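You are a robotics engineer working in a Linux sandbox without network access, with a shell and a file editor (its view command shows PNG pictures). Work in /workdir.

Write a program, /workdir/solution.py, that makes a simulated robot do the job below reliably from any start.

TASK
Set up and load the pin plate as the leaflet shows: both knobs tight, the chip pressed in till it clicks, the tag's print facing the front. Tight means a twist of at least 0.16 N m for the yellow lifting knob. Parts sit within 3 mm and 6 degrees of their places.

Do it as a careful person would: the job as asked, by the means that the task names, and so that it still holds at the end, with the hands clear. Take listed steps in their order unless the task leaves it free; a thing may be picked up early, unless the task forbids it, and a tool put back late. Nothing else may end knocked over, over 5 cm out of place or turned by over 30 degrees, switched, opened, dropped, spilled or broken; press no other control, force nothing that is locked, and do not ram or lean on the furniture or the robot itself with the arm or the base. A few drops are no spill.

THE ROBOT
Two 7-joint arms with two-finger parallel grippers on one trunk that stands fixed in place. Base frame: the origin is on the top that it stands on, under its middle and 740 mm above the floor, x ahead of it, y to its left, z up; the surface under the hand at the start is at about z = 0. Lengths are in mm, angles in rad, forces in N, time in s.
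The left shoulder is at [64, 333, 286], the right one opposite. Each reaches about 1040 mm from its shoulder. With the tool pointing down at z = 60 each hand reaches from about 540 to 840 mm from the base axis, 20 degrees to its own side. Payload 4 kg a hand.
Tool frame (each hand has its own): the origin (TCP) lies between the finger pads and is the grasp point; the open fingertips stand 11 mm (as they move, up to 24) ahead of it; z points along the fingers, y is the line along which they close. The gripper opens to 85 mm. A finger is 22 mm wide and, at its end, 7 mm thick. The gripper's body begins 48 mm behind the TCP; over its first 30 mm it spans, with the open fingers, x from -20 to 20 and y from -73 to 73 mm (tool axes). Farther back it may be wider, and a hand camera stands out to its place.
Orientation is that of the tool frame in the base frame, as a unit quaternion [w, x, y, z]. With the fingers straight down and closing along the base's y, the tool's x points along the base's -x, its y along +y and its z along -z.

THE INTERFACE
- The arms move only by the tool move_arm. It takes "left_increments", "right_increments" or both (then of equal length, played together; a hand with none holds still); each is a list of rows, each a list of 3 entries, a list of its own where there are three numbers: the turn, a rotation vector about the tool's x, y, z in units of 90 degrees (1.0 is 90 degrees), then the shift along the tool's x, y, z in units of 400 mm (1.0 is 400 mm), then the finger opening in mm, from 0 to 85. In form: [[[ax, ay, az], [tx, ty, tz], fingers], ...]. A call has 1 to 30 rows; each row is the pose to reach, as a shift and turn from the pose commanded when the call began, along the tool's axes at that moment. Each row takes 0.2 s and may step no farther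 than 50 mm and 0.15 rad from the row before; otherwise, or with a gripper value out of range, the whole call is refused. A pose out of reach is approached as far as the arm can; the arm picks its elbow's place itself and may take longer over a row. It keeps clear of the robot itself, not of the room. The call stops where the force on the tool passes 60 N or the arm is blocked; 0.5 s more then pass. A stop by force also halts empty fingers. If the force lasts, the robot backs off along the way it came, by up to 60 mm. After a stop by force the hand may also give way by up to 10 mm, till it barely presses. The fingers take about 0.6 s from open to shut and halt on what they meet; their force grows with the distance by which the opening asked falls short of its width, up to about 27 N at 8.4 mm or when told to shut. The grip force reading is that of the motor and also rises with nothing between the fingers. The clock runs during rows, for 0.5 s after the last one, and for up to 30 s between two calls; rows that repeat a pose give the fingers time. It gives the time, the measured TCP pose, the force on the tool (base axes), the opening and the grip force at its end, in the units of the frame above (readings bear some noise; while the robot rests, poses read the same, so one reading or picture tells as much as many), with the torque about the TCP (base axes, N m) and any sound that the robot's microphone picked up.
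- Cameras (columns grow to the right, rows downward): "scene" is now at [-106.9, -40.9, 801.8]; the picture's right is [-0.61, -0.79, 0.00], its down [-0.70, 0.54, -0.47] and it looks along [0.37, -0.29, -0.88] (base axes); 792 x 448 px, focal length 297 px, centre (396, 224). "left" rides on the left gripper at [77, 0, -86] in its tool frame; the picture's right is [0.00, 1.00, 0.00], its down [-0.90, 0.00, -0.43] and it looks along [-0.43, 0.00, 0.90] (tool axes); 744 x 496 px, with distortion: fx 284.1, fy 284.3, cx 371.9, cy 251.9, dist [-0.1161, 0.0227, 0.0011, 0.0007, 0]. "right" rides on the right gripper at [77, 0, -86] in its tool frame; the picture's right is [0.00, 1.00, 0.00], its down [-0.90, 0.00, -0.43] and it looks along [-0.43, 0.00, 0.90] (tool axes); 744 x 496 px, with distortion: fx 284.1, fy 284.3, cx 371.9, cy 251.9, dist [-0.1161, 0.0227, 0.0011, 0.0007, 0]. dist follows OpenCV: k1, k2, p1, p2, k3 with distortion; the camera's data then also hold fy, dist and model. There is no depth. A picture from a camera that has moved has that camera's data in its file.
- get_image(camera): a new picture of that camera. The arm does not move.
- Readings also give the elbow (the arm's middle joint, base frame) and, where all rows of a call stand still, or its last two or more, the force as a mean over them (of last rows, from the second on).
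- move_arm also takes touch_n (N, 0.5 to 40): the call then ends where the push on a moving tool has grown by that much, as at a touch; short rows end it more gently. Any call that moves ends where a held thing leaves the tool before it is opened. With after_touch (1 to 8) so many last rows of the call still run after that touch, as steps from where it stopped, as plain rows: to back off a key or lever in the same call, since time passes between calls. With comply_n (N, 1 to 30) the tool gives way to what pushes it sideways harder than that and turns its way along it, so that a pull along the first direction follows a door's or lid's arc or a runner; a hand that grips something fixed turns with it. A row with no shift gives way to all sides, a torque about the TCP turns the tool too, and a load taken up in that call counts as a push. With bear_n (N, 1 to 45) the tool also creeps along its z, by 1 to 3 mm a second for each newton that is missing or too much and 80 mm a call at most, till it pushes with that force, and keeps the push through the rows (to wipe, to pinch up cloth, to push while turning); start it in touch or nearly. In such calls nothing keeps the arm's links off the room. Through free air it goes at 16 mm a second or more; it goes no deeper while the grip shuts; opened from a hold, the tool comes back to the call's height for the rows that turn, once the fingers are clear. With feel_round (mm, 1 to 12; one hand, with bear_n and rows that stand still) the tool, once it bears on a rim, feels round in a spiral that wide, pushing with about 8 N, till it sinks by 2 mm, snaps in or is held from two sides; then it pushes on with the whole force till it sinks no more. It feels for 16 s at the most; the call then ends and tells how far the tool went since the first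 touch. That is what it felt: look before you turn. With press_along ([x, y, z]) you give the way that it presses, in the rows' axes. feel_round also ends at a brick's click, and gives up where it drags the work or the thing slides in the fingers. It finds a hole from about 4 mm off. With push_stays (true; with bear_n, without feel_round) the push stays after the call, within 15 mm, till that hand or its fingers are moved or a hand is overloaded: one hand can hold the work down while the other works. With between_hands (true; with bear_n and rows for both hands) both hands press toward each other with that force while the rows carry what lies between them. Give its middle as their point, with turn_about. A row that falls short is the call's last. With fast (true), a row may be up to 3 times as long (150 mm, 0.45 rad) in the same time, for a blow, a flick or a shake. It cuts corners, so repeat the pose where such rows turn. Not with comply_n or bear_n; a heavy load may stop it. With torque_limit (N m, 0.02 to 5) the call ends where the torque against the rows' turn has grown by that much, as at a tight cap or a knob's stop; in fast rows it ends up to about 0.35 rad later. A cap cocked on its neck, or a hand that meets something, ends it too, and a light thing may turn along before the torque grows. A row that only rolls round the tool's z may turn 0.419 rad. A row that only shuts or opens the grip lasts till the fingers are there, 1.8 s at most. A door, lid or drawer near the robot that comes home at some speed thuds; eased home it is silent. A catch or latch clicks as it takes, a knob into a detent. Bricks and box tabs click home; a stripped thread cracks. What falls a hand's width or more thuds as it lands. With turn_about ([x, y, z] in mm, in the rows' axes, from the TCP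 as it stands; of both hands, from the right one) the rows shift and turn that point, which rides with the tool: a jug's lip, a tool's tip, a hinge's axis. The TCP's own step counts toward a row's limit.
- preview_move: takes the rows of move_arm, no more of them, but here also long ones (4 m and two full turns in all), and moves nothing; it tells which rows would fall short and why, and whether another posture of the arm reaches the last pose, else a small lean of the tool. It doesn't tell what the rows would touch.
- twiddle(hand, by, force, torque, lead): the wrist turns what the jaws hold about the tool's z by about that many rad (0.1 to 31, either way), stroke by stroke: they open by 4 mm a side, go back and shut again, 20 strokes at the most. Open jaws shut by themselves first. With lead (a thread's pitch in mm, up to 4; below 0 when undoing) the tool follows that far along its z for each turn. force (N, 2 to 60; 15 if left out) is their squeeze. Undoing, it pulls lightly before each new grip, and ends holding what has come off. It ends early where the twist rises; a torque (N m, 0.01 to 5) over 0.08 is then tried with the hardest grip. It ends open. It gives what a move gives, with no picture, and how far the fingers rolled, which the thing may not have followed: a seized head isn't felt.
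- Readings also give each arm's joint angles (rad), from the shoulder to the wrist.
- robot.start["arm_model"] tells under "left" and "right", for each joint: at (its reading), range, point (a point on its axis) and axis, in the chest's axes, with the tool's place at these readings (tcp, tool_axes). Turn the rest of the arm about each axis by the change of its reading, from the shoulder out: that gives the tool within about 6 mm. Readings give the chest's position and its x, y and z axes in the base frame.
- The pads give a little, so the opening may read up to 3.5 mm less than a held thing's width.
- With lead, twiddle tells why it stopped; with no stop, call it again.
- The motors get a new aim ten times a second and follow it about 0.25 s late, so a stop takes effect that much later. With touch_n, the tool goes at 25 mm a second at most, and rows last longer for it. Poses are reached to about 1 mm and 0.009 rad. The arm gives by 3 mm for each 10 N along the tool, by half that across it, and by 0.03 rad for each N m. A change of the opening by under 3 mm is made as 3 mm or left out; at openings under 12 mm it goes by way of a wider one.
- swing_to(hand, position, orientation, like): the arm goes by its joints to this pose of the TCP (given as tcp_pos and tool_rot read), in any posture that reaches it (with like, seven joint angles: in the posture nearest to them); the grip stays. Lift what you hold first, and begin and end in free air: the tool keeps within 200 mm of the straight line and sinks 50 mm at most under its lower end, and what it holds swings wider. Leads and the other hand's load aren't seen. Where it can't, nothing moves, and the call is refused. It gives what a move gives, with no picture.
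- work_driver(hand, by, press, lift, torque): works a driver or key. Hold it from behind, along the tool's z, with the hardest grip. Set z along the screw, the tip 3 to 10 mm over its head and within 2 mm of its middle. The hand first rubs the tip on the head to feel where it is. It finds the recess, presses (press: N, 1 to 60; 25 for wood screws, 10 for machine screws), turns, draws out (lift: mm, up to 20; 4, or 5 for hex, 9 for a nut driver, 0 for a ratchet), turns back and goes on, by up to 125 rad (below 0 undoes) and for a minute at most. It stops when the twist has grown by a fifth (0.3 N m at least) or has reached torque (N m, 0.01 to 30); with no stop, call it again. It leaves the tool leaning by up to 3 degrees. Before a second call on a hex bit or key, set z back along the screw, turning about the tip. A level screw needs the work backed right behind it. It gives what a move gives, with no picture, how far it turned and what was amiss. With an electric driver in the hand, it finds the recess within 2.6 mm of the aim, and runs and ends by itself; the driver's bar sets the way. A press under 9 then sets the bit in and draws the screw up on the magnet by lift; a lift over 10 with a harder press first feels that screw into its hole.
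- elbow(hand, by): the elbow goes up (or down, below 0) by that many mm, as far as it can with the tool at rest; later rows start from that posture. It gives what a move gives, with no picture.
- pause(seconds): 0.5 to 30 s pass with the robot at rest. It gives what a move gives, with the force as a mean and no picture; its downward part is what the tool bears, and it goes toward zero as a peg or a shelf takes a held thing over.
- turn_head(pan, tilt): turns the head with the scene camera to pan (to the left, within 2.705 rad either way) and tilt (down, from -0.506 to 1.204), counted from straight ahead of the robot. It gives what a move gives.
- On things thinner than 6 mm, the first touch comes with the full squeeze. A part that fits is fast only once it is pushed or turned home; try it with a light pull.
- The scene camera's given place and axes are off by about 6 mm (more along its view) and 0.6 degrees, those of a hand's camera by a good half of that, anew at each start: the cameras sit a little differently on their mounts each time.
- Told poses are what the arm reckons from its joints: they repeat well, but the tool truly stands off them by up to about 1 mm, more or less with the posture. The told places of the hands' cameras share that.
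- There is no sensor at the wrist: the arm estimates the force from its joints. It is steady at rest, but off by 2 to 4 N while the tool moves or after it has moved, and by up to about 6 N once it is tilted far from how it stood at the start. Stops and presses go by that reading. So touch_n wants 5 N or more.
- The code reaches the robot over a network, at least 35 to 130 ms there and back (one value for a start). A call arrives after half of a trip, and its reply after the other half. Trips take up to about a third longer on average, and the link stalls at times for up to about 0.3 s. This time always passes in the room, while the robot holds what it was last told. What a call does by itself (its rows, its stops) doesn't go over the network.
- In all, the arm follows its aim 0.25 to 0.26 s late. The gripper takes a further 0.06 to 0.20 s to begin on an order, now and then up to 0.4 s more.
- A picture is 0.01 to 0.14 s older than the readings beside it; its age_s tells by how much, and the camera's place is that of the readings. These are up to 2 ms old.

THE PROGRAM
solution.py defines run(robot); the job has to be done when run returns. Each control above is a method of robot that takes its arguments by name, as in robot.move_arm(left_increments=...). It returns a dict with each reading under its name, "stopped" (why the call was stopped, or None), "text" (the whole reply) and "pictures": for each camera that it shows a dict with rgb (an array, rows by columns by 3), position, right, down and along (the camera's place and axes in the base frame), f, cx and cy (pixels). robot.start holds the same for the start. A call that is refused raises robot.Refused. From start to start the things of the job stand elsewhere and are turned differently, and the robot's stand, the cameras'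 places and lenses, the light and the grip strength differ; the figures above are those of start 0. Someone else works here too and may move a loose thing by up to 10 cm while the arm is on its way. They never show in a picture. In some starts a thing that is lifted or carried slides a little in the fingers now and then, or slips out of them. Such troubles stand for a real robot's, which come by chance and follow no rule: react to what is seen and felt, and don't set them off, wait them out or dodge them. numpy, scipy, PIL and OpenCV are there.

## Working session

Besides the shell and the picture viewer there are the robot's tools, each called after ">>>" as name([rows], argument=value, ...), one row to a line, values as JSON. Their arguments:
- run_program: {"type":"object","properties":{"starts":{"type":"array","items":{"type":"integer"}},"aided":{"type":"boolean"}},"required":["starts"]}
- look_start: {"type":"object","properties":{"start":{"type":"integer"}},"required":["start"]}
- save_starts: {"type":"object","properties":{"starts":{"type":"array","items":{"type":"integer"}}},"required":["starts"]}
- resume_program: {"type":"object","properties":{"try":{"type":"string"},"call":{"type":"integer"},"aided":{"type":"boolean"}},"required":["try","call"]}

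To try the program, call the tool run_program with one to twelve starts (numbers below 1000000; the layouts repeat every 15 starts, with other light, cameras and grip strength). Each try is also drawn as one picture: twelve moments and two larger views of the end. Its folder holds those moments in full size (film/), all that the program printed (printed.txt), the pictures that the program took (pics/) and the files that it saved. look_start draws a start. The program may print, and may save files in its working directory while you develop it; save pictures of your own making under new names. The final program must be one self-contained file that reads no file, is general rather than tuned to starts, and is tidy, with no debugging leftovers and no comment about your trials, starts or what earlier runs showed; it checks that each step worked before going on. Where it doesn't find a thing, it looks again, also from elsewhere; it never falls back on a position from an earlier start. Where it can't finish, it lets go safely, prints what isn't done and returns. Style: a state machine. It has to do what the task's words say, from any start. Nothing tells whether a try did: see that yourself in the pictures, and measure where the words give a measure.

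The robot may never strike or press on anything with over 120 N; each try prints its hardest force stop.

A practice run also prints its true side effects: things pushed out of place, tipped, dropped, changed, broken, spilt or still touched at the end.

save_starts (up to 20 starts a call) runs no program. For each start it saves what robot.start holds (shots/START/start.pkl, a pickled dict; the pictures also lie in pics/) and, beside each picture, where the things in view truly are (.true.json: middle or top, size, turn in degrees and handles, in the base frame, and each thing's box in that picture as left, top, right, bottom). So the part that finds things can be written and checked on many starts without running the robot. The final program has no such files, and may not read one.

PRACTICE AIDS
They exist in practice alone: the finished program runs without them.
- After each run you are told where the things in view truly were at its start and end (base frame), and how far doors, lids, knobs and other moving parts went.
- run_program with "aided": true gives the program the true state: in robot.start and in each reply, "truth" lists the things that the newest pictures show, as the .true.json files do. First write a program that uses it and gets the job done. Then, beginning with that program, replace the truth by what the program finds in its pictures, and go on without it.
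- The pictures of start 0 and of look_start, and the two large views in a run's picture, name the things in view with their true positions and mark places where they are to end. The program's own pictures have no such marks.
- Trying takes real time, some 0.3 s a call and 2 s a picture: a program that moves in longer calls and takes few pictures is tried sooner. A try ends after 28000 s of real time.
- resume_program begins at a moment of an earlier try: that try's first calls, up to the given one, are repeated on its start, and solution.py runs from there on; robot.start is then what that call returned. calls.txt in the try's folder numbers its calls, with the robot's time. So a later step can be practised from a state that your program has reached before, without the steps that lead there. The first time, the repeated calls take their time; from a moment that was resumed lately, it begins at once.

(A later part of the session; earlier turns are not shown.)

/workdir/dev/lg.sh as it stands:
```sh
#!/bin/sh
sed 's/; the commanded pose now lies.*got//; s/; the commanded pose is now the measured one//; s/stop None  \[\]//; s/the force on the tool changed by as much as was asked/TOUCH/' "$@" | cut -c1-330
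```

```bash
cd /workdir && sed 's/; the commanded pose is now the measured one//; s/stop None  \[\]//' $(ls -d runs/014*)/log.txt | cut -c1-400 | tail -n +2 | grep -v '^   shut'
```

```text
   start t330.0 pos [ 201.1 -521.8   60.6] F [ 0.9  0.2 -1.1] T [-0.01  0.15 -0.14] open 30.3 gf 44.9 
[-1.62  0.58 -0.91  2.48  1.06  0.52  0.06] 15.06077287238733
every row is in reach
every row is in reach
   stroke t332.3 pos [ 199.8 -520.6   57.4] F [ 0.1  4.4 -6.4] T [ 0.07  0.17 -0.05] open 30.3 gf 45.0 
   did 2.3616951360915035 [-0.99  0.4  -0.06  2.51  0.09  0.23 -1.25]
   open t334.5 pos [ 199.8 -520.6   57.4] F [ 1.7 -0.9  0.5] T [ 0.16  0.29 -0.14] open 40.3 gf 0.1 
   truth [('yellow lifting knob', [200.0, -520.0, 41.0], 0, -94.0)]
   back t336.8 pos [ 203.2 -524.8   62.9] F [ 1.7 -0.6  0.8] T [ 0.07  0.21 -0.09] open 40.3 gf 0.2 
   stroke t340.1 pos [ 199.4 -520.9   62.5] F [-5.3  8.  12.4] T [ 0.17  0.02 -0.05] open 29.2 gf 44.7 
   did 2.357228906491411 [-0.96  0.38 -0.02  2.5   0.01  0.26 -1.16]
   open t341.6 pos [ 199.3 -520.8   62.5] F [2.1 0.  0.9] T [ 0.03  0.28 -0.08] open 40.0 gf 0.1 
   truth [('yellow lifting knob', [200.0, -520.0, 41.0], 0, 134.0)]
   back t343.8 pos [ 204.6 -524.9   56.4] F [0.6 4.3 2.1] T [ 0.15  0.05 -0.14] open 40.3 gf 2.4 
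   stroke t347.1 pos [ 198.7 -522.3   56.2] F [-2.8  7.5 -6. ] T [ 0.07  0.35 -0.04] open 29.2 gf 44.7 
   did 2.35996189544136 [-0.98  0.41 -0.04  2.5   0.06  0.23 -1.2 ]
   open t349.1 pos [ 198.6 -522.3   56.1] F [ 3.2  0.2 -2. ] T [-0.04  0.36 -0.07] open 39.6 gf 0.0 
   truth [('yellow lifting knob', [200.0, -520.0, 41.0], 0, 44.0)]
   back t351.3 pos [ 205.8 -524.3   61.8] F [3.1 8.5 1. ] T [ 0.31  0.21 -0.22] open 40.7 gf 3.9 
   stroke t354.6 pos [ 197.8 -523.9   62.2] F [-6.2  9.1 14.6] T [0.26 0.42 0.04] open 30.0 gf 45.1 
   did 2.358970509483187 [-0.95  0.38  0.01  2.51 -0.01  0.24 -1.13]
   open t356.2 pos [ 197.7 -523.9   62.1] F [ 2.1 -0.6 -0.7] T [ 0.07  0.31 -0.01] open 40.3 gf 0.0 
   truth [('yellow lifting knob', [200.0, -520.0, 40.0], 0, -37.0)]
   back t358.3 pos [ 205.5 -525.4   55.1] F [1.8 7.4 1.6] T [ 0.14  0.36 -0.18] open 41.4 gf 3.6 
   stroke t361.7 pos [ 198.5 -523.    55. ] F [-8.3  8.8 -5.2] T [ 0.03  0.02 -0.11] open 29.2 gf 45.0 
   did 2.355502026719726 [-0.9   0.41  0.07  2.52 -0.13  0.21 -1.  ]
   open t363.3 pos [ 198.4 -523.    55. ] F [ 2.6  0.3 -0.4] T [-0.06  0.41 -0.16] open 39.6 gf 0.1 
   truth [('yellow lifting knob', [200.0, -520.0, 40.0], 0, -105.0)]
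   back t365.7 pos [ 205.4 -524.6   60.3] F [ 1.2 10.8 -1.2] T [ 0.11  0.47 -0.11] open 40.7 gf 5.5 
   stroke t369.1 pos [ 197.8 -523.9   60.6] F [-9.3  9.3 11.3] T [0.39 0.23 0.16] open 30.3 gf 45.0 
   did 2.35276531364002 [-0.87  0.39  0.11  2.5  -0.16  0.26 -0.97]
   open t370.7 pos [ 197.7 -523.9   60.6] F [ 2.3 -0.1 -1.6] T [ 0.02  0.34 -0.04] open 39.6 gf 0.0 
   truth [('yellow lifting knob', [200.0, -520.0, 40.0], 0, -151.0)]
   back t372.8 pos [ 205.8 -525.1   54.9] F [-0.9  8.9  3.9] T [ 0.49  0.27 -0.12] open 40.7 gf 5.8 
   stroke t376.0 pos [ 198.2 -523.6   54.7] F [-8.6 10.7 -3.9] T [0.1  0.08 0.05] open 29.2 gf 44.7 
   did 2.35996189544136 [-0.85  0.41  0.13  2.51 -0.21  0.22 -0.92]
   open t377.6 pos [ 198.  -523.5   54.6] F [ 2.7  1.4 -1.4] T [-0.11  0.42  0.08] open 39.6 gf 0.1 
   truth [('yellow lifting knob', [200.0, -520.0, 40.0], 0, 164.0)]
   back t379.7 pos [ 206.2 -524.8   58.6] F [ 1.7 11.3 -0.7] T [ 0.29  0.27 -0.1 ] open 41.1 gf 5.6 
   stroke t383.4 pos [ 197.7 -524.5   59.1] F [-14.1  11.3  12.7] T [ 0.23  0.02 -0.07] open 29.6 gf 45.3 
   did 2.361695423946645 [-0.83  0.4   0.17  2.5  -0.26  0.26 -0.86]
   open t385.2 pos [ 197.5 -524.5   59.1] F [ 1.6  0.5 -1. ] T [-0.04  0.22 -0.11] open 40.0 gf 0.0 
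   truth [('yellow lifting knob', [200.0, -520.0, 40.0], 0, 136.0)]
   back t387.6 pos [ 205.6 -525.3   54.3] F [0.4 8.9 2.6] T [ 0.28  0.44 -0.21] open 41.1 gf 4.8 
   stroke t390.9 pos [ 198.2 -523.3   54. ] F [-12.4  11.2  -0.8] T [-0.12  0.21  0.1 ] open 29.2 gf 45.1 
   did 2.361693695821739 [-0.83  0.41  0.16  2.51 -0.28  0.23 -0.85]
   open t392.5 pos [ 198.1 -523.2   54. ] F [ 3.1 -0.1 -0.1] T [ 0.02  0.41 -0.05] open 39.6 gf 0.2 
   truth [('yellow lifting knob', [200.0, -520.0, 40.0], 0, 105.0)]
   back t394.9 pos [ 206.4 -524.6   57.3] F [ 0.3 12.4  0.4] T [ 0.5   0.17 -0.24] open 41.1 gf 6.3 
   stroke t398.2 pos [ 198.5 -522.8   58. ] F [-12.1  12.5  12.3] T [ 0.52  0.46 -0.04] open 30.0 gf 44.6 
   did 2.3527651897169375 [-0.82  0.4   0.18  2.51 -0.29  0.24 -0.83]
   open t399.8 pos [ 198.4 -522.8   58. ] F [ 3.  -1.4 -0.4] T [ 0.23  0.34 -0.17] open 40.3 gf 0.1 
   truth [('yellow lifting knob', [200.0, -520.0, 40.0], 0, 98.0)]
   back t403.0 pos [ 207.3 -525.    53.9] F [-0.5 14.2  4.7] T [ 0.32  0.42 -0.16] open 42.5 gf 8.4 
   stroke t406.3 pos [ 198.2 -523.7   54.2] F [-14.6  11.8   2.8] T [0.53 0.29 0.  ] open 29.6 gf 44.8 
   did 2.3572343708057244 [-0.89  0.41  0.09  2.52 -0.15  0.21 -0.98]
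   open t407.9 pos [ 198.1 -523.6   54.1] F [ 2.7 -1.  -1.1] T [ 0.17  0.35 -0.05] open 39.6 gf 0.1 
   truth [('yellow lifting knob', [200.0, -520.0, 40.0], 0, 103.0)]
   back t411.6 pos [ 208.  -524.8   55. ] F [-0.6 16.6  1.3] T [ 0.34  0.17 -0.27] open 41.4 gf 8.1 
   stroke t415.0 pos [ 196.7 -526.    55.8] F [-14.5  12.6   9.3] T [0.21 0.   0.05] open 29.2 gf 44.8 
   did 2.3527583691065206 [-0.95  0.41  0.01  2.5  -0.01  0.23 -1.12]
   open t416.6 pos [ 196.6 -526.    55.8] F [1.5 0.7 0.4] T [-0.03  0.24 -0.09] open 39.6 gf 0.0 
   truth [('yellow lifting knob', [200.0, -520.0, 40.0], 0, 106.0)]
   back t418.8 pos [ 206.4 -524.9   54.5] F [-0.7 13.4  5.3] T [ 0.45  0.31 -0.22] open 41.4 gf 8.2 
   stroke t422.0 pos [ 197.9 -523.9   54.3] F [-14.2  12.    5.2] T [0.39 0.32 0.02] open 29.6 gf 44.9 
   did 2.3527671736921727 [-0.93  0.41  0.04  2.51 -0.06  0.22 -1.07]
   open t423.6 pos [ 197.8 -523.8   54.2] F [ 1.5  0.  -0.6] T [ 0.04  0.24 -0.06] open 39.6 gf 0.1 
   truth [('yellow lifting knob', [200.0, -520.0, 40.0], 0, 102.0)]
   back t426.2 pos [ 207.7 -525.    54.2] F [-2.7 15.3  4.1] T [ 0.21  0.03 -0.28] open 41.4 gf 8.4 
   stroke t429.6 pos [ 197.3 -525.3   53.8] F [-17.1  11.6   4.7] T [ 0.08 -0.08  0.01] open 29.2 gf 44.6 
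   did 2.3554979562143035 [-0.91  0.41  0.06  2.51 -0.1   0.22 -1.03]
   open t431.1 pos [ 197.2 -525.2   53.8] F [ 0.6 -0.2 -1.1] T [ 0.1   0.13 -0.1 ] open 39.6 gf 0.1 
   truth [('yellow lifting knob', [200.0, -520.0, 40.0], 0, 105.0)]
   back t433.5 pos [ 207.9 -524.5   53.8] F [ 2.  13.8  4.5] T [ 0.38  0.38 -0.23] open 41.4 gf 7.8 
   stroke t437.1 pos [ 197.4 -524.8   53.3] F [-11.5   9.1   0.6] T [ 0.52  0.23 -0.09] open 30.0 gf 44.7 
   did 2.357225174348454 [-0.91  0.42  0.06  2.51 -0.1   0.22 -1.03]
   open t438.6 pos [ 197.3 -524.8   53.2] F [ 3.6 -1.1 -1.1] T [ 0.28  0.42 -0.15] open 40.3 gf 0.0 
   truth [('yellow lifting knob', [200.0, -520.0, 39.0], 0, 91.0)]
   back t440.8 pos [ 206.5 -525.1   54. ] F [-0.9 12.4  5.3] T [ 0.39  0.32 -0.05] open 42.2 gf 7.1 
   stroke t444.2 pos [ 198.3 -523.1   53.8] F [-13.9  12.    8.4] T [ 0.13  0.14 -0.03] open 29.2 gf 44.3 
   did 2.354497521762798 [-0.9   0.42  0.07  2.51 -0.13  0.22 -1.  ]
   open t445.8 pos [ 198.2 -523.    53.8] F [ 2.7 -0.6  0.3] T [ 0.17  0.34 -0.06] open 39.6 gf 0.2 
   truth [('yellow lifting knob', [200.0, -520.0, 39.0], 0, 74.0)]
   back t448.1 pos [ 206.9 -525.2   52.5] F [-0.9 13.2  3.8] T [ 0.51  0.35 -0.18] open 41.4 gf 8.2 
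   stroke t451.3 pos [ 197.4 -524.9   52.2] F [-14.8  13.4   5.7] T [0.03 0.02 0.  ] open 29.2 gf 45.0 
   did 2.36442337698819 [-0.92  0.42  0.05  2.51 -0.09  0.21 -1.05]
   open t453.1 pos [ 197.2 -524.9   52.2] F [ 2.3  0.5 -0.4] T [-0.02  0.33 -0.12] open 39.6 gf 0.1 
   truth [('yellow lifting knob', [200.0, -520.0, 39.0], 0, 74.0)]
   back t455.2 pos [ 206.5 -525.1   52.4] F [-1.8 14.   5.2] T [ 0.34  0.38 -0.08] open 41.4 gf 8.4 
   stroke t458.6 pos [ 197.8 -524.1   52.4] F [-14.   11.9   6.1] T [0.21 0.35 0.  ] open 29.2 gf 45.0 
   did 2.3544966536899734 [-0.91  0.42  0.07  2.51 -0.13  0.21 -0.99]
   open t460.6 pos [ 197.7 -524.1   52.3] F [ 2.9 -0.9 -2.5] T [ 0.16  0.46 -0.05] open 39.6 gf 0.1 
   truth [('yellow lifting knob', [200.0, -520.0, 39.0], 0, 74.0)]
   back t463.7 pos [ 207.1 -524.9   51.9] F [-0.1 14.3  6.2] T [ 0.5   0.44 -0.21] open 41.4 gf 8.2 
   stroke t467.1 pos [ 197.4 -525.2   51.9] F [-11.1  13.6   7.2] T [0.27 0.93 0.1 ] open 29.2 gf 45.1 
   did 2.3527655614878458 [-0.92  0.42  0.05  2.51 -0.08  0.21 -1.04]
   open t468.7 pos [ 197.3 -525.2   51.9] F [ 3.3  1.7 -2.4] T [-0.21  0.41 -0.01] open 39.6 gf 0.1 
   truth [('yellow lifting knob', [200.0, -520.0, 39.0], 0, 75.0)]
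   back t471.0 pos [ 206.6 -525.1   50.5] F [-0.4 13.7  7.2] T [ 0.45  0.55 -0.24] open 41.4 gf 8.8 
   stroke t474.4 pos [ 197.7 -524.5   50.5] F [-14.8  13.3   7.6] T [ 0.14  0.12 -0.11] open 29.2 gf 45.2 
   did 2.3572297725680573 [-0.95  0.43  0.02  2.51 -0.04  0.2  -1.09]
   open t476.2 pos [ 197.5 -524.5   50.5] F [1.  0.  0.6] T [ 0.03  0.13 -0.1 ] open 39.6 gf 0.1 
   truth [('yellow lifting knob', [200.0, -520.0, 39.0], 0, 74.0)]
   back t479.7 pos [ 206.5 -525.4   51.1] F [-2.  14.3  4. ] T [ 0.59  0.37 -0.16] open 41.4 gf 8.7 
   step t481.8 pos [ 204.7 -519.3   52.1] F [ 3.1 32.7 15.9] T [ 0.62  0.62 -0.19] open 29.6 gf 44.5 
   at 0.02630968656971744
   step t482.6 pos [ 204.6 -519.5   52.1] F [ 9.2 36.2 21. ] T [ 0.62  0.52 -0.25] open 29.2 gf 44.3 
   at 0.050388060880243835
   step t483.4 pos [ 204.4 -519.9   52.4] F [14.4 42.3 20.8] T [ 0.75  0.13 -0.28] open 29.2 gf 44.6 
   at 0.09062339830557953
   step t484.2 pos [ 204.  -520.1   52.4] F [19.5 47.6 25.2] T [ 0.93 -0.1  -0.32] open 29.2 gf 44.4 
   at 0.11670435055849948
   step t485.1 pos [ 203.7 -519.7   51.7] F [ 1.   2.3 -0.8] T [-0.06  0.15 -0.03] open 29.2 gf 44.4 stop stopped in row 1 (right hand): the force on the tool passed its limit at 64 N (the readings are from after the stop) stops so far: 1, the hardest at 64 N ['stops so far']
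   at 0.12280664938376384
   step t485.8 pos [ 203.7 -519.9   51.7] F [ 5.7  5.6 -2.1] T [-0.02  0.03 -0.14] open 29.2 gf 45.0 stop None stops so far: 1, the hardest at 64 N ['stops so far']
   at 0.17283746188660531
   step t486.6 pos [ 203.8 -520.1   51.7] F [11.9 11.8 -1.5] T [ 0.18 -0.15 -0.2 ] open 29.2 gf 44.5 stop None stops so far: 1, the hardest at 64 N ['stops so far']
   at 0.2128822151815437
   step t487.4 pos [ 203.8 -520.2   51.6] F [17.7 14.9  1.7] T [ 0.4  -0.01 -0.13] open 29.2 gf 44.8 stop None stops so far: 1, the hardest at 64 N ['stops so far']
   at 0.23687952992135486
   step t488.1 pos [ 203.8 -520.6   51.7] F [24.1 17.5  7.4] T [ 0.45  0.19 -0.17] open 29.2 gf 45.6 stop None stops so far: 1, the hardest at 64 N ['stops so far']
   at 0.2708901588826582
   step t488.9 pos [ 203.7 -520.6   51.7] F [23.5 18.   6. ] T [ 0.43  0.37 -0.14] open 29.2 gf 44.9 stop None stops so far: 1, the hardest at 64 N ['stops so far']
   at 0.3008797428208032
   step t489.9 pos [ 203.7 -520.8   51.6] F [23.3 16.3  3.4] T [ 0.59 -0.13 -0.16] open 29.2 gf 44.7 stop None stops so far: 1, the hardest at 64 N ['stops so far']
   at 0.3309198528828734
   step t490.6 pos [ 203.6 -520.9   51.6] F [25.  18.8  5.9] T [ 0.2   0.3  -0.21] open 29.2 gf 45.6 stop None stops so far: 1, the hardest at 64 N ['stops so far']
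   at 0.3569093834248407
   step t491.4 pos [ 203.5 -521.1   51.7] F [20.5 15.2  6.3] T [ 0.7  -0.24 -0.11] open 29.2 gf 45.1 stop None stops so far: 1, the hardest at 64 N ['stops so far']
   at 0.4572335268388299
   step t492.2 pos [ 203.4 -521.5   51.6] F [20.1 15.8  4.9] T [ 0.56 -0.14 -0.14] open 29.2 gf 44.6 stop None stops so far: 1, the hardest at 64 N ['stops so far']
   at 0.5579824192274532
   step t493.0 pos [ 203.4 -521.8   51.5] F [22.6 18.6  6.9] T [-0.03  0.13 -0.26] open 29.2 gf 45.3 stop None stops so far: 1, the hardest at 64 N ['stops so far']
   at 0.6635512580486713
   step t493.7 pos [ 203.2 -522.1   51.5] F [20.3 14.   4.8] T [ 0.45 -0.16 -0.18] open 29.2 gf 45.0 stop None stops so far: 1, the hardest at 64 N ['stops so far']
   at 0.7620537181006464
   step t494.5 pos [ 202.9 -522.3   51.6] F [21.  13.3  1.4] T [ 0.42 -0.24 -0.21] open 29.2 gf 45.1 stop None stops so far: 1, the hardest at 64 N ['stops so far']
   at 0.8595766376584475
   step t495.3 pos [ 202.7 -522.6   51.5] F [20.4 14.9  6.3] T [ 0.43 -0.22 -0.18] open 29.2 gf 44.3 stop None stops so far: 1, the hardest at 64 N ['stops so far']
   at 0.9588765623756705
   step t496.2 pos [ 202.3 -523.2   51.5] F [19.5 14.2  6.5] T [ 0.35 -0.22  0.02] open 29.2 gf 44.5 stop None stops so far: 1, the hardest at 64 N ['stops so far']
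   at 1.0621565493122223
   step t496.9 pos [ 202.  -523.4   51.5] F [19.4 13.4  6.3] T [ 0.45 -0.22 -0.24] open 29.2 gf 44.5 stop None stops so far: 1, the hardest at 64 N ['stops so far']
   at 1.1606518287031218
   step t497.7 pos [ 201.9 -523.4   51.5] F [18.5 12.9  6.9] T [ 0.51 -0.31 -0.19] open 29.2 gf 44.3 stop None stops so far: 1, the hardest at 64 N ['stops so far']
   at 1.2599668212600434
   step t498.5 pos [ 201.6 -523.6   51.5] F [16.2 11.   6.7] T [ 0.49 -0.35 -0.13] open 29.2 gf 44.1 stop None stops so far: 1, the hardest at 64 N ['stops so far']
   at 1.3629061313937552
   open t500.1 pos [ 201.7 -523.5   51.4] F [ 0.4 -1.6 -1.4] T [ 0.18  0.06 -0.13] open 39.6 gf 0.1 stop None stops so far: 1, the hardest at 64 N ['stops so far']
   truth [('yellow lifting knob', [200.0, -520.0, 40.0], 0, 133.0)]
```

```bash
cd /workdir; ls; wc -l src/*.py dev/*.py; cat src/00_head.py src/05_job.py
```

```text
dev
pics
runs
shots
solution.py
solution_src.py
src
start0
   71 src/00_head.py
  111 src/05_job.py
  146 src/10_arm.py
  105 src/20_plan.py
   49 src/25_grasp.py
   95 src/30_hand.py
   80 src/40_view.py
  104 src/42_plate.py
  123 src/50_cell.py
   51 dev/base.py
   29 dev/cam.py
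   20 dev/e1.py
   32 dev/e2.py
   20 dev/e3.py
   19 dev/e4.py
   38 dev/e5.py
   21 dev/fake.py
   27 dev/kin0.py
   14 dev/lib.py
   16 dev/mont.py
   10 dev/sh.py
   17 dev/t1.py
   13 dev/t10.py
    8 dev/t11.py
   17 dev/t12.py
   11 dev/t13.py
   21 dev/t2.py
   16 dev/t3.py
   54 dev/t4.py
   21 dev/t5.py
   27 dev/t6.py
   11 dev/t7.py
   19 dev/t8.py
   11 dev/t9.py
   18 dev/x1.py
   40 dev/x2.py
   26 dev/x3.py
   71 dev/xlib.py
 1582 total
"""Sets up and loads the pin plate as the leaflet shows.

Order of work: twelve pins; tag, chip and both knobs; four billets.
Units are mm, rad, N and s, in the base frame unless a name says otherwise.
"""
import itertools
from dataclasses import dataclass, field

import cv2
import numpy as np
from scipy.ndimage import map_coordinates
from scipy.optimize import least_squares
from scipy.spatial.transform import Rotation

SIDES = ("right", "left")
UP = np.array([0.0, 0.0, 1.0])


class Setback(Exception):
    """A step did not work out; the state machine looks again and retries."""


# ---------------------------------------------------------------- geometry

def vec(*values):
    return np.array(values, float)


def norm(v):
    return np.linalg.norm(v, axis=-1)


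def unit(v):
    return v / np.maximum(norm(v), 1e-9)[..., None]


def wrap(angle):
    return (angle + np.pi) % (2 * np.pi) - np.pi


def turn(rotvec):
    return Rotation.from_rotvec(rotvec).as_matrix()


def turn_of(matrix):
    return Rotation.from_matrix(matrix).as_rotvec()


def about(axis, angle):
    """Rotation matrices about the y (1) or z (2) axis, for an array of angles."""
    angle = np.asarray(angle, float)
    i, j = (axis + 1) % 3, (axis + 2) % 3
    m = np.zeros(angle.shape + (3, 3))
    m[..., axis, axis] = 1
    m[..., i, i] = m[..., j, j] = np.cos(angle)
    m[..., j, i] = np.sin(angle)
    m[..., i, j] = -np.sin(angle)
    return m


def level(angle):
    """The level unit vector with this compass angle."""
    return np.stack([np.cos(angle), np.sin(angle), np.zeros_like(angle)], -1)


def tool_axes(heading, lean):
    """A tool with level jaws. Its camera stands out toward `heading`, and its
    fingers point that way by `lean` from straight down."""
    return about(2, heading) @ about(1, -np.asarray(lean)) @ np.diag([1.0, -1.0, -1.0])


# ------------------------------------------------- the job, from the leaflet

@dataclass(frozen=True)
class Kind:
    """A kind of part. The fingers may take it from `bare` to `shoulder` above its foot."""
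    name: str
    radius: float
    length: float
    bare: float
    shoulder: float


PIN = Kind("pin", 6.0, 42.0, 15.0, 36.0)
TAG = Kind("tag", 1.5, 48.0, 22.0, 48.0)
CHIP = Kind("chip", 12.0, 20.0, 10.0, 20.0)
KNOB = Kind("knob", 15.0, 30.0, 9.0, 30.0)
BRASS = Kind("brass billet", 16.0, 60.0, 34.0, 60.0)
ALUMINIUM = Kind("aluminium billet", 22.0, 60.0, 34.0, 60.0)
BILLETS = (BRASS, ALUMINIUM)

PIN_SHANK = 12.0
TAG_WIDTH = 50.0
KNOB_TORQUE = 0.16

WORK_AREA = vec(-130, -900), vec(425, 170)

# The plate's frame has its origin under the plate's middle and x toward the word FRONT.
PLATE_HALF, PLATE_TOP = vec(95, 160), 20.0
RACK_HALF, RACK_TOP = vec(75, 34), 16.0
RACKS = (vec(30, -260), vec(30, 260))
RACK_HOLES = [rack + vec(x, y) for rack in RACKS for x in (-16, 20, 56) for y in (-18, 18)]
HOLE_RADIUS = 4.2
STUDS, STUD_TOP = (vec(0, -130), vec(0, 130)), 28.0
POCKET, POCKET_FLOOR = vec(66, 128), 12.0
SLOT, SLOT_FLOOR = vec(-68, -122), 7.0
NESTS = ((vec(-46, 52), BRASS), (vec(-46, -52), ALUMINIUM), (vec(46, 52), ALUMINIUM), (vec(46, -52), BRASS))


def nest_holes(middle, billet):
    """The three holes whose pins hold this kind of billet."""
    first = np.pi if billet is BRASS else 0.0
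    reach = billet.radius + PIN.radius + 0.7
    return [middle + reach * level(first + k * 2 * np.pi / 3)[:2] for k in range(3)]


PLATE_HOLES = np.array([(*hole, PLATE_TOP) for middle, _ in NESTS for kind in BILLETS for hole in nest_holes(middle, kind)])


@dataclass
class Plate:
    """Where the plate is, with the racks that are bolted down beside it."""
    origin: np.ndarray
    yaw: float

    def at(self, local, z):
        local = np.asarray(local, float)
        flat = local @ about(2, self.yaw)[:2, :2].T
        return self.origin + np.concatenate([flat, np.broadcast_to(z, local.shape[:-1])[..., None]], -1)

    def local(self, point):
        return (np.asarray(point)[..., :2] - self.origin[:2]) @ about(2, self.yaw)[:2, :2]

    def floor(self, point):
        """The height of whatever fixed surface is under a point."""
        local = self.local(point)
        z = np.where((np.abs(local) < PLATE_HALF).all(-1), PLATE_TOP, 0.0)
        for rack in RACKS:
            z = np.where((np.abs(local - rack) < RACK_HALF).all(-1), RACK_TOP, z)
        return z + self.origin[2]


@dataclass(eq=False)
class Part:
    """A part: the middle of its foot, and its axes. Its z runs from foot to head; a tag's x is out of its print."""
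    kind: Kind
    foot: np.ndarray
    frame: np.ndarray = field(default_factory=lambda: np.eye(3))

    @property
    def axis(self):
        return self.frame[:, 2]

    @property
    def middle(self):
        return self.foot + self.axis * self.kind.length / 2

    @property
    def head(self):
        return self.foot + self.axis * self.kind.length

    @property
    def upright(self):
        return self.axis[2] > 0.9

    def balls(self):
        """Balls (x, y, z, radius) that cover it."""
        kind = self.kind
        across, radius = ((-20, -10, 0, 10, 20), 7.0) if kind is TAG else ((0,), 1.15 * kind.radius)
        heights = np.linspace(0.55 * radius, kind.length - 0.55 * radius, int(kind.length / radius) + 1)
        return np.array([(*(self.foot + self.frame @ vec(0, y, z)), radius) for y in across for z in heights])

    def block(self, obstacles):
        kind = self.kind
        if kind is TAG:
            obstacles.box(self.middle, (2, TAG_WIDTH / 2, kind.length / 2), self.frame)
        elif self.upright:
            obstacles.post(self.middle, kind.radius, self.head[2])
        else:
            obstacles.box(self.middle, (kind.radius, kind.radius, kind.length / 2), self.frame)
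```

```bash
cd /workdir; cat src/10_arm.py src/20_plan.py src/25_grasp.py
```

```text
# -------------------------------------------------------------- kinematics

class Arm:
    """Forward and inverse kinematics of one arm, for arrays of postures."""

    AXES = (2, 1, 2, 1, 2, 1, 2)
    FLANGE = np.diag([-1.0, -1.0, 1.0])

    def __init__(self, start, side):
        model = start["arm_model"][side]
        points = np.array(model["point"] + [model["tcp"]], float)
        axes = unit(np.array(model["axis"], float))
        for i, angle in enumerate(model["at"]):
            back = turn(-axes[i] * angle)
            points[i + 1:] = (points[i + 1:] - points[i]) @ back.T + points[i]
            axes[i + 1:] = axes[i + 1:] @ back.T
        points += start["chest position"]
        self.sign = np.round(axes[:, 1] + axes[:, 2])
        self.limits = np.array(model["range"], float)
        self.root = points[0]
        self.links = np.diff(points, axis=0)
        self.shoulder = vec(*points[0, :2], points[1, 2])
        self.upper, self.fore, self.hand = np.diff(points[[1, 3, 5, 7], 2])

    def forward(self, q):
        """The seven joints' places and the TCP (..., 8, 3), and the tool's axes."""
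        angles = np.asarray(q) * self.sign
        frame = np.eye(3)
        points = [np.broadcast_to(self.root, angles.shape[:-1] + (3,))]
        for i, axis in enumerate(self.AXES):
            frame = frame @ about(axis, angles[..., i])
            points.append(points[-1] + frame @ self.links[i])
        return np.stack(points, -2), frame @ self.FLANGE

    @staticmethod
    def _zyz(m, flip):
        return (np.arctan2(flip * m[..., 1, 2], flip * m[..., 0, 2]),
                flip * np.arccos(np.clip(m[..., 2, 2], -1, 1)),
                np.arctan2(flip * m[..., 2, 1], -flip * m[..., 2, 0]))

    def inverse(self, pos, axes, style):
        """Postures for tool poses, and whether each reaches its pose. A style
        is (swivel of the elbow, sign of joint 2, sign of joint 6)."""
        swivel, shoulder_flip, wrist_flip = np.moveaxis(np.asarray(style), -1, 0)
        wrist = pos - self.hand * axes[..., 2]
        aim = wrist
        for _ in range(3):
            ahead, span = unit(aim - self.shoulder), norm(aim - self.shoulder)
            cosine = (span ** 2 - self.upper ** 2 - self.fore ** 2) / (2 * self.upper * self.fore)
            bend = np.arccos(np.clip(cosine, -1, 1))
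            rise = np.arctan2(self.fore * np.sin(bend), self.upper + self.fore * np.cos(bend))
            across = unit(np.cross(UP, ahead))
            over = np.cross(ahead, across)
            c, s = np.cos(swivel)[..., None], np.sin(swivel)[..., None]
            y = c * across - s * over
            z = np.cos(rise)[..., None] * ahead + np.sin(rise)[..., None] * (c * over + s * across)
            upper = np.stack([np.cross(y, z), y, z], -1)
            rest = np.swapaxes(upper @ about(1, bend), -1, -2) @ axes @ self.FLANGE
            q = np.stack(self._zyz(upper, shoulder_flip) + (bend,) + self._zyz(rest, wrist_flip), -1)
            q = q * self.sign
            miss = pos - self.forward(q)[0][..., 7, :]
            aim = aim + miss
        return q, norm(miss) < 2.0

    def slack(self, q):
        """How far each joint is from its nearer end."""
        return np.minimum(q - self.limits[:, 0], self.limits[:, 1] - q)

    def balls(self, q):
        """Balls that cover the moving links: (..., n, 3) middles, and their radii."""
        p = self.forward(q)[0]
        spans = ((1, 3, (0.3, 0.45, 0.6, 0.75, 0.9, 1.0), 56), (3, 5, (0.2, 0.4, 0.6, 0.8, 1.0), 50),
                 (5, 6, (0.25, 0.5, 0.75), 42))
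        middles = [p[..., a, :] * (1 - t) + p[..., b, :] * t for a, b, ts, _ in spans for t in ts]
        return np.stack(middles, -2), np.array([r for _, _, ts, r in spans for _ in ts], float)


def fingertip(opening):
    """How far the fingertips stand ahead of the TCP at an opening."""
    link = 57.0
    return 24.0 - link + np.sqrt(link ** 2 - max(opening / 2 - 6.0, 0.0) ** 2)


def hand_balls(opening):
    """Balls (x, y, z, radius) that cover the gripper and its cameras, in the tool frame."""
    tip, half = fingertip(opening), opening / 2
    knee = vec(53 + 0.12 * opening, -68 - 0.28 * opening)
    balls = []
    for s in (-1, 1):
        balls += [(x, s * (half + 3.5), tip - back, 3.9) for x in (-7.7, 7.7) for back in (3.3, 12, 21, 30)]
        balls += [(0, s * (half + 8), tip - back, 6.5) for back in (12, 23, 34)]
        for x in (-9, 9):
            balls += [(x, s * (half + out), tip - 46, 10) for out in (8, 22)]
            for t in (0.5, 1.0):
                y, z = vec(half + 24, tip - 50) * (1 - t) + knee * t
                balls.append((x, s * y, z, 12))
        balls += [(0, s * 12, -68, 20), (0, s * 22, -92, 23), (83, s * 8, -103, 22), (62, s * 26, -160, 25)]
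    balls += [(0, 0, z, 39) for z in (-132, -165)] + [(55, 0, -120, 14)]
    return np.array(balls, float)


def carry(balls, pos, axes):
    """The middles of tool-frame balls at tool poses: (..., n, 3)."""
    return pos[..., None, :] + balls[:, :3] @ np.swapaxes(axes, -1, -2)


class Obstacles:
    """Upright cylinders, boxes and capsules that the arm has to stay out of."""

    def __init__(self):
        self.posts, self.boxes, self.capsules = [], [], []

    def post(self, place, radius, top):
        self.posts.append((place[0], place[1], radius, top))

    def box(self, middle, half, axes):
        self.boxes.append((np.asarray(middle, float), np.asarray(half, float), axes))

    def capsule(self, a, b, radius):
        self.capsules.append((np.asarray(a, float), np.asarray(b, float), radius))

    def gap(self, middles, radii):
        """The least distance from each set of balls (..., n, 3) to anything."""
        gap = np.full(middles.shape[:-1], 1e3)
        if self.posts:
            posts = np.array(self.posts)
            low = middles[..., 2] - radii < posts[:, 3].max() + 30
            p = middles[low][:, None, :]
            out = np.hypot(p[..., 0] - posts[:, 0], p[..., 1] - posts[:, 1]) - posts[:, 2]
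            over = p[..., 2] - posts[:, 3]
            d = np.hypot(np.maximum(out, 0), np.maximum(over, 0)) + np.minimum(np.maximum(out, over), 0)
            gap[low] = np.minimum(gap[low], d.min(-1))
        for middle, half, axes in self.boxes:
            out = np.abs((middles - middle) @ axes) - half
            gap = np.minimum(gap, norm(np.maximum(out, 0)) + np.minimum(out.max(-1), 0))
        for a, b, radius in self.capsules:
            gap = np.minimum(gap, segment_gap(middles, a, b) - radius)
        return (gap - radii).min(-1)


def segment_gap(points, a, b):
    """Distance from points to the segment a-b."""
    t = np.clip(((points - a) * (b - a)).sum(-1) / np.maximum(((b - a) ** 2).sum(-1), 1e-9), 0, 1)
    return norm(points - a - t[..., None] * (b - a))


# ---------------------------------------------------------------- planning

TRAVEL_HEIGHT = 76.0
COLUMN_RADIUS = 57.0
STYLES = np.array([(swivel, s2, s6) for swivel in np.radians([-50, -32, -16, 0, 16, 32, 50])
                   for s2 in (1, -1) for s6 in (1, -1)])


class Planner:
    """Chooses postures and clear joint paths for one arm, in a given state of the room."""

    def __init__(self, arm, fixtures, things):
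        self.arm, self.fixtures, self.things = arm, fixtures, things
        self.column = Obstacles()
        self.column.capsule(arm.shoulder * (1, 1, 0), arm.shoulder, COLUMN_RADIUS)
        self.column.capsule(arm.shoulder - 40 * UP, arm.shoulder + 20 * UP, COLUMN_RADIUS + 8)
        self.random = np.random.default_rng(0)

    def hand_gap(self, pos, axes, balls):
        middles = carry(balls, pos, axes)
        return np.minimum(self.things.gap(middles, balls[:, 3]), self.column.gap(middles, balls[:, 3]))

    def link_gap(self, q):
        middles, radii = self.arm.balls(q)
        joints, axes = self.arm.forward(q)
        gap = np.minimum(self.things.gap(middles, radii), self.fixtures.gap(middles, radii))
        gap = np.minimum(gap, self.column.gap(middles[..., 7:, :], radii[7:]))
        rough = np.array([(0, 0, -20, 45), (0, 45, -75, 30), (0, -45, -75, 30), (83, 0, -103, 26), (62, 0, -160, 45)])
        own = segment_gap(carry(rough, joints[..., 7, :], axes), joints[..., 1:2, :], joints[..., 3:4, :])
        return np.minimum(gap, (own - rough[:, 3] - COLUMN_RADIUS).min(-1))

    def postures(self, pos, axes, balls, rise=0.0):
        """Ways to hold the tool at any of the poses given, and straight above it up to `rise`.
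        Gives each way's cost, the index of its pose, and its posture at the top."""
        heights = np.linspace(0, rise, 3 if rise else 1)
        gap = np.min([self.hand_gap(pos + h * UP, axes, balls) for h in heights], 0)
        free = (gap > 0.5) & (self.fixtures.gap(carry(balls, pos, axes), balls[:, 3]) > 0.3)
        pose, style = (grid.ravel() for grid in np.meshgrid(np.flatnonzero(free), np.arange(len(STYLES))))
        cost = 0.12 * np.maximum(12 - gap[pose], 0) + 0.5 * np.abs(STYLES[style, 0]) + 0.2 * (STYLES[style, 2] < 0)
        q = below = np.zeros((0, 7))
        for h in heights:
            if not len(pose):
                return cost, pose, q[:0]
            q, good = self.arm.inverse(pos[pose] + h * UP, axes[pose], STYLES[style])
            slack = self.arm.slack(q)
            good &= (slack.min(-1) > 0.04) & (q[:, 3] > 0.25) & (np.abs(q[:, 2]) < 1.9) & (np.abs(q[:, 5]) > 0.12)
            if h:
                good &= np.abs(q - below).max(-1) < 0.7
            pose, style, cost, q, slack = pose[good], style[good], cost[good], q[good], slack[good]
            links = self.link_gap(q)
            strain = (3 * np.maximum(0.3 - slack, 0).sum(-1) + 3 * np.maximum(0.45 - np.abs(q[:, 5]), 0)
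                      + 2 * np.maximum(0.7 - q[:, 3], 0) + 0.03 * np.maximum(30 - links, 0))
            good = links > 3
            pose, style, cost, q = pose[good], style[good], (cost + strain / len(heights))[good], q[good]
            below = q
        return cost, pose, q

    def _room(self, q, balls):
        joints, axes = self.arm.forward(q)
        pos = joints[..., 7, :]
        height = (carry(balls, pos, axes)[..., 2] - balls[:, 3]).min(-1)
        return np.stack([self.hand_gap(pos, axes, balls), self.link_gap(q), height - TRAVEL_HEIGHT + 12], -1)

    def path(self, start, goal, balls):
        """Postures to pass through, so that each straight joint move between them is clear."""
        ends = self._room(np.array([start, goal]), balls)

        def clear(a, b):
            q = np.linspace(a, b, int(np.abs(b - a).max() / 0.06) + 3)
            need = np.full((len(q), 3), 12.0)
            for end, room in zip((start, goal), ends):
                away = np.abs(q - end).max(-1)[:, None]
                need = np.minimum(need, room - 2 + 25 * away)
            return (self._room(q, balls) >= need).all()

        if clear(start, goal):
            return [goal]
        low, high = self.arm.limits[:, 0] + 0.1, self.arm.limits[:, 1] - 0.1
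        spread = vec(1, 0.7, 0.7, 0.9, 0.8, 0.8, 0.6)
        from_start, to_goal = [], []
        for width in (0.15, 0.3, 0.5, 0.8):
            share = self.random.uniform(0, 1, (150, 1))
            vias = start + share * (goal - start) + self.random.normal(0, width, (150, 7)) * spread
            vias = np.clip(vias, low, high)
            vias = vias[(self._room(vias, balls) > 25).all(-1)]
            detour = norm(vias - start) + norm(vias - goal)
            for via in vias[np.argsort(detour)][:25]:
                leaves, arrives = clear(start, via), clear(via, goal)
                if leaves and arrives:
                    return [via, goal]
                from_start += [via] * int(leaves)
                to_goal += [via] * int(arrives)
            pairs = sorted(itertools.product(from_start, to_goal),
                           key=lambda p: norm(p[0] - start) + norm(p[1] - p[0]) + norm(goal - p[1]))
            for first, second in pairs[:20]:
                if clear(first, second):
                    return [first, second, goal]
        return None


def travel_cost(a, b):
    change = np.abs(a - b)
    return 0.35 * change.max(-1) + 0.08 * change.sum(-1)


# ------------------------------------------------------------------ grasps

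PAD_HALF_WIDTH, PAD_LENGTH = 11.0, 37.0
HEADINGS = np.radians(np.arange(0, 360, 15))


@dataclass
class Grasp:
    """A part as it sits in the jaws (in the tool frame), and the width that they take it by."""
    part: Part
    width: float

    def poses(self, part):
        """The tool poses, with level jaws and from above, that hold it where `part` is."""
        spins = np.zeros(1) if part.kind is TAG else HEADINGS
        axes = part.frame @ about(2, spins) @ self.part.frame.T
        axes = axes[(np.abs(axes[:, 2, 1]) < 0.2) & (axes[:, 2, 2] < -0.3)]
        return part.foot - axes @ self.part.foot, axes

    def carried(self, pos, axes):
        """Where the part is with the tool at this pose."""
        return Part(self.part.kind, pos + axes @ self.part.foot, axes @ self.part.frame)


def make_grasp(kind, lean, heading, stands):
    """The firmest hold that would have the tool at this lean and heading over an upright
    part, and that keeps the fingertips off the ground wherever it `stands`. None if too slight."""
    frame = tool_axes(heading, lean).T
    width = TAG_WIDTH if kind is TAG and abs(np.cos(heading)) > 0.5 else 2 * kind.radius
    tip = fingertip(width)
    axis = frame[:, 2]
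    feet = np.stack(np.meshgrid(np.arange(-60, 60.5), [0.0], np.arange(-20, 85.5)), -1).reshape(-1, 3)
    corners = vec((-PAD_HALF_WIDTH, 0, tip), (PAD_HALF_WIDTH, 0, tip)) - feet[:, None, :]
    allowed = (corners @ axis).min(-1) >= kind.bare
    for part in stands:
        _, axes = Grasp(Part(kind, np.zeros(3), frame), width).poses(part)
        if not len(axes):
            return None
        if not part.upright:
            allowed &= (corners @ axes[0, 2]).min(-1) >= 1.2 - kind.radius
    feet = feet[allowed]
    line = feet[:, None, :] + np.arange(kind.bare - 3, kind.shoulder + 0.5)[:, None] * axis
    inside = np.minimum(PAD_HALF_WIDTH - np.abs(line[..., 0]), PAD_LENGTH / 2 - np.abs(line[..., 2] - tip + PAD_LENGTH / 2))
    hold = np.clip(inside + 0.5, 0, 3.5).sum(-1) + 0.1 * np.maximum(inside, 0).sum(-1) + 0.01 * feet[:, 2]
    if not len(hold) or hold.max() < 12:
        return None
    return Grasp(Part(kind, feet[hold.argmax()], frame), width)
```

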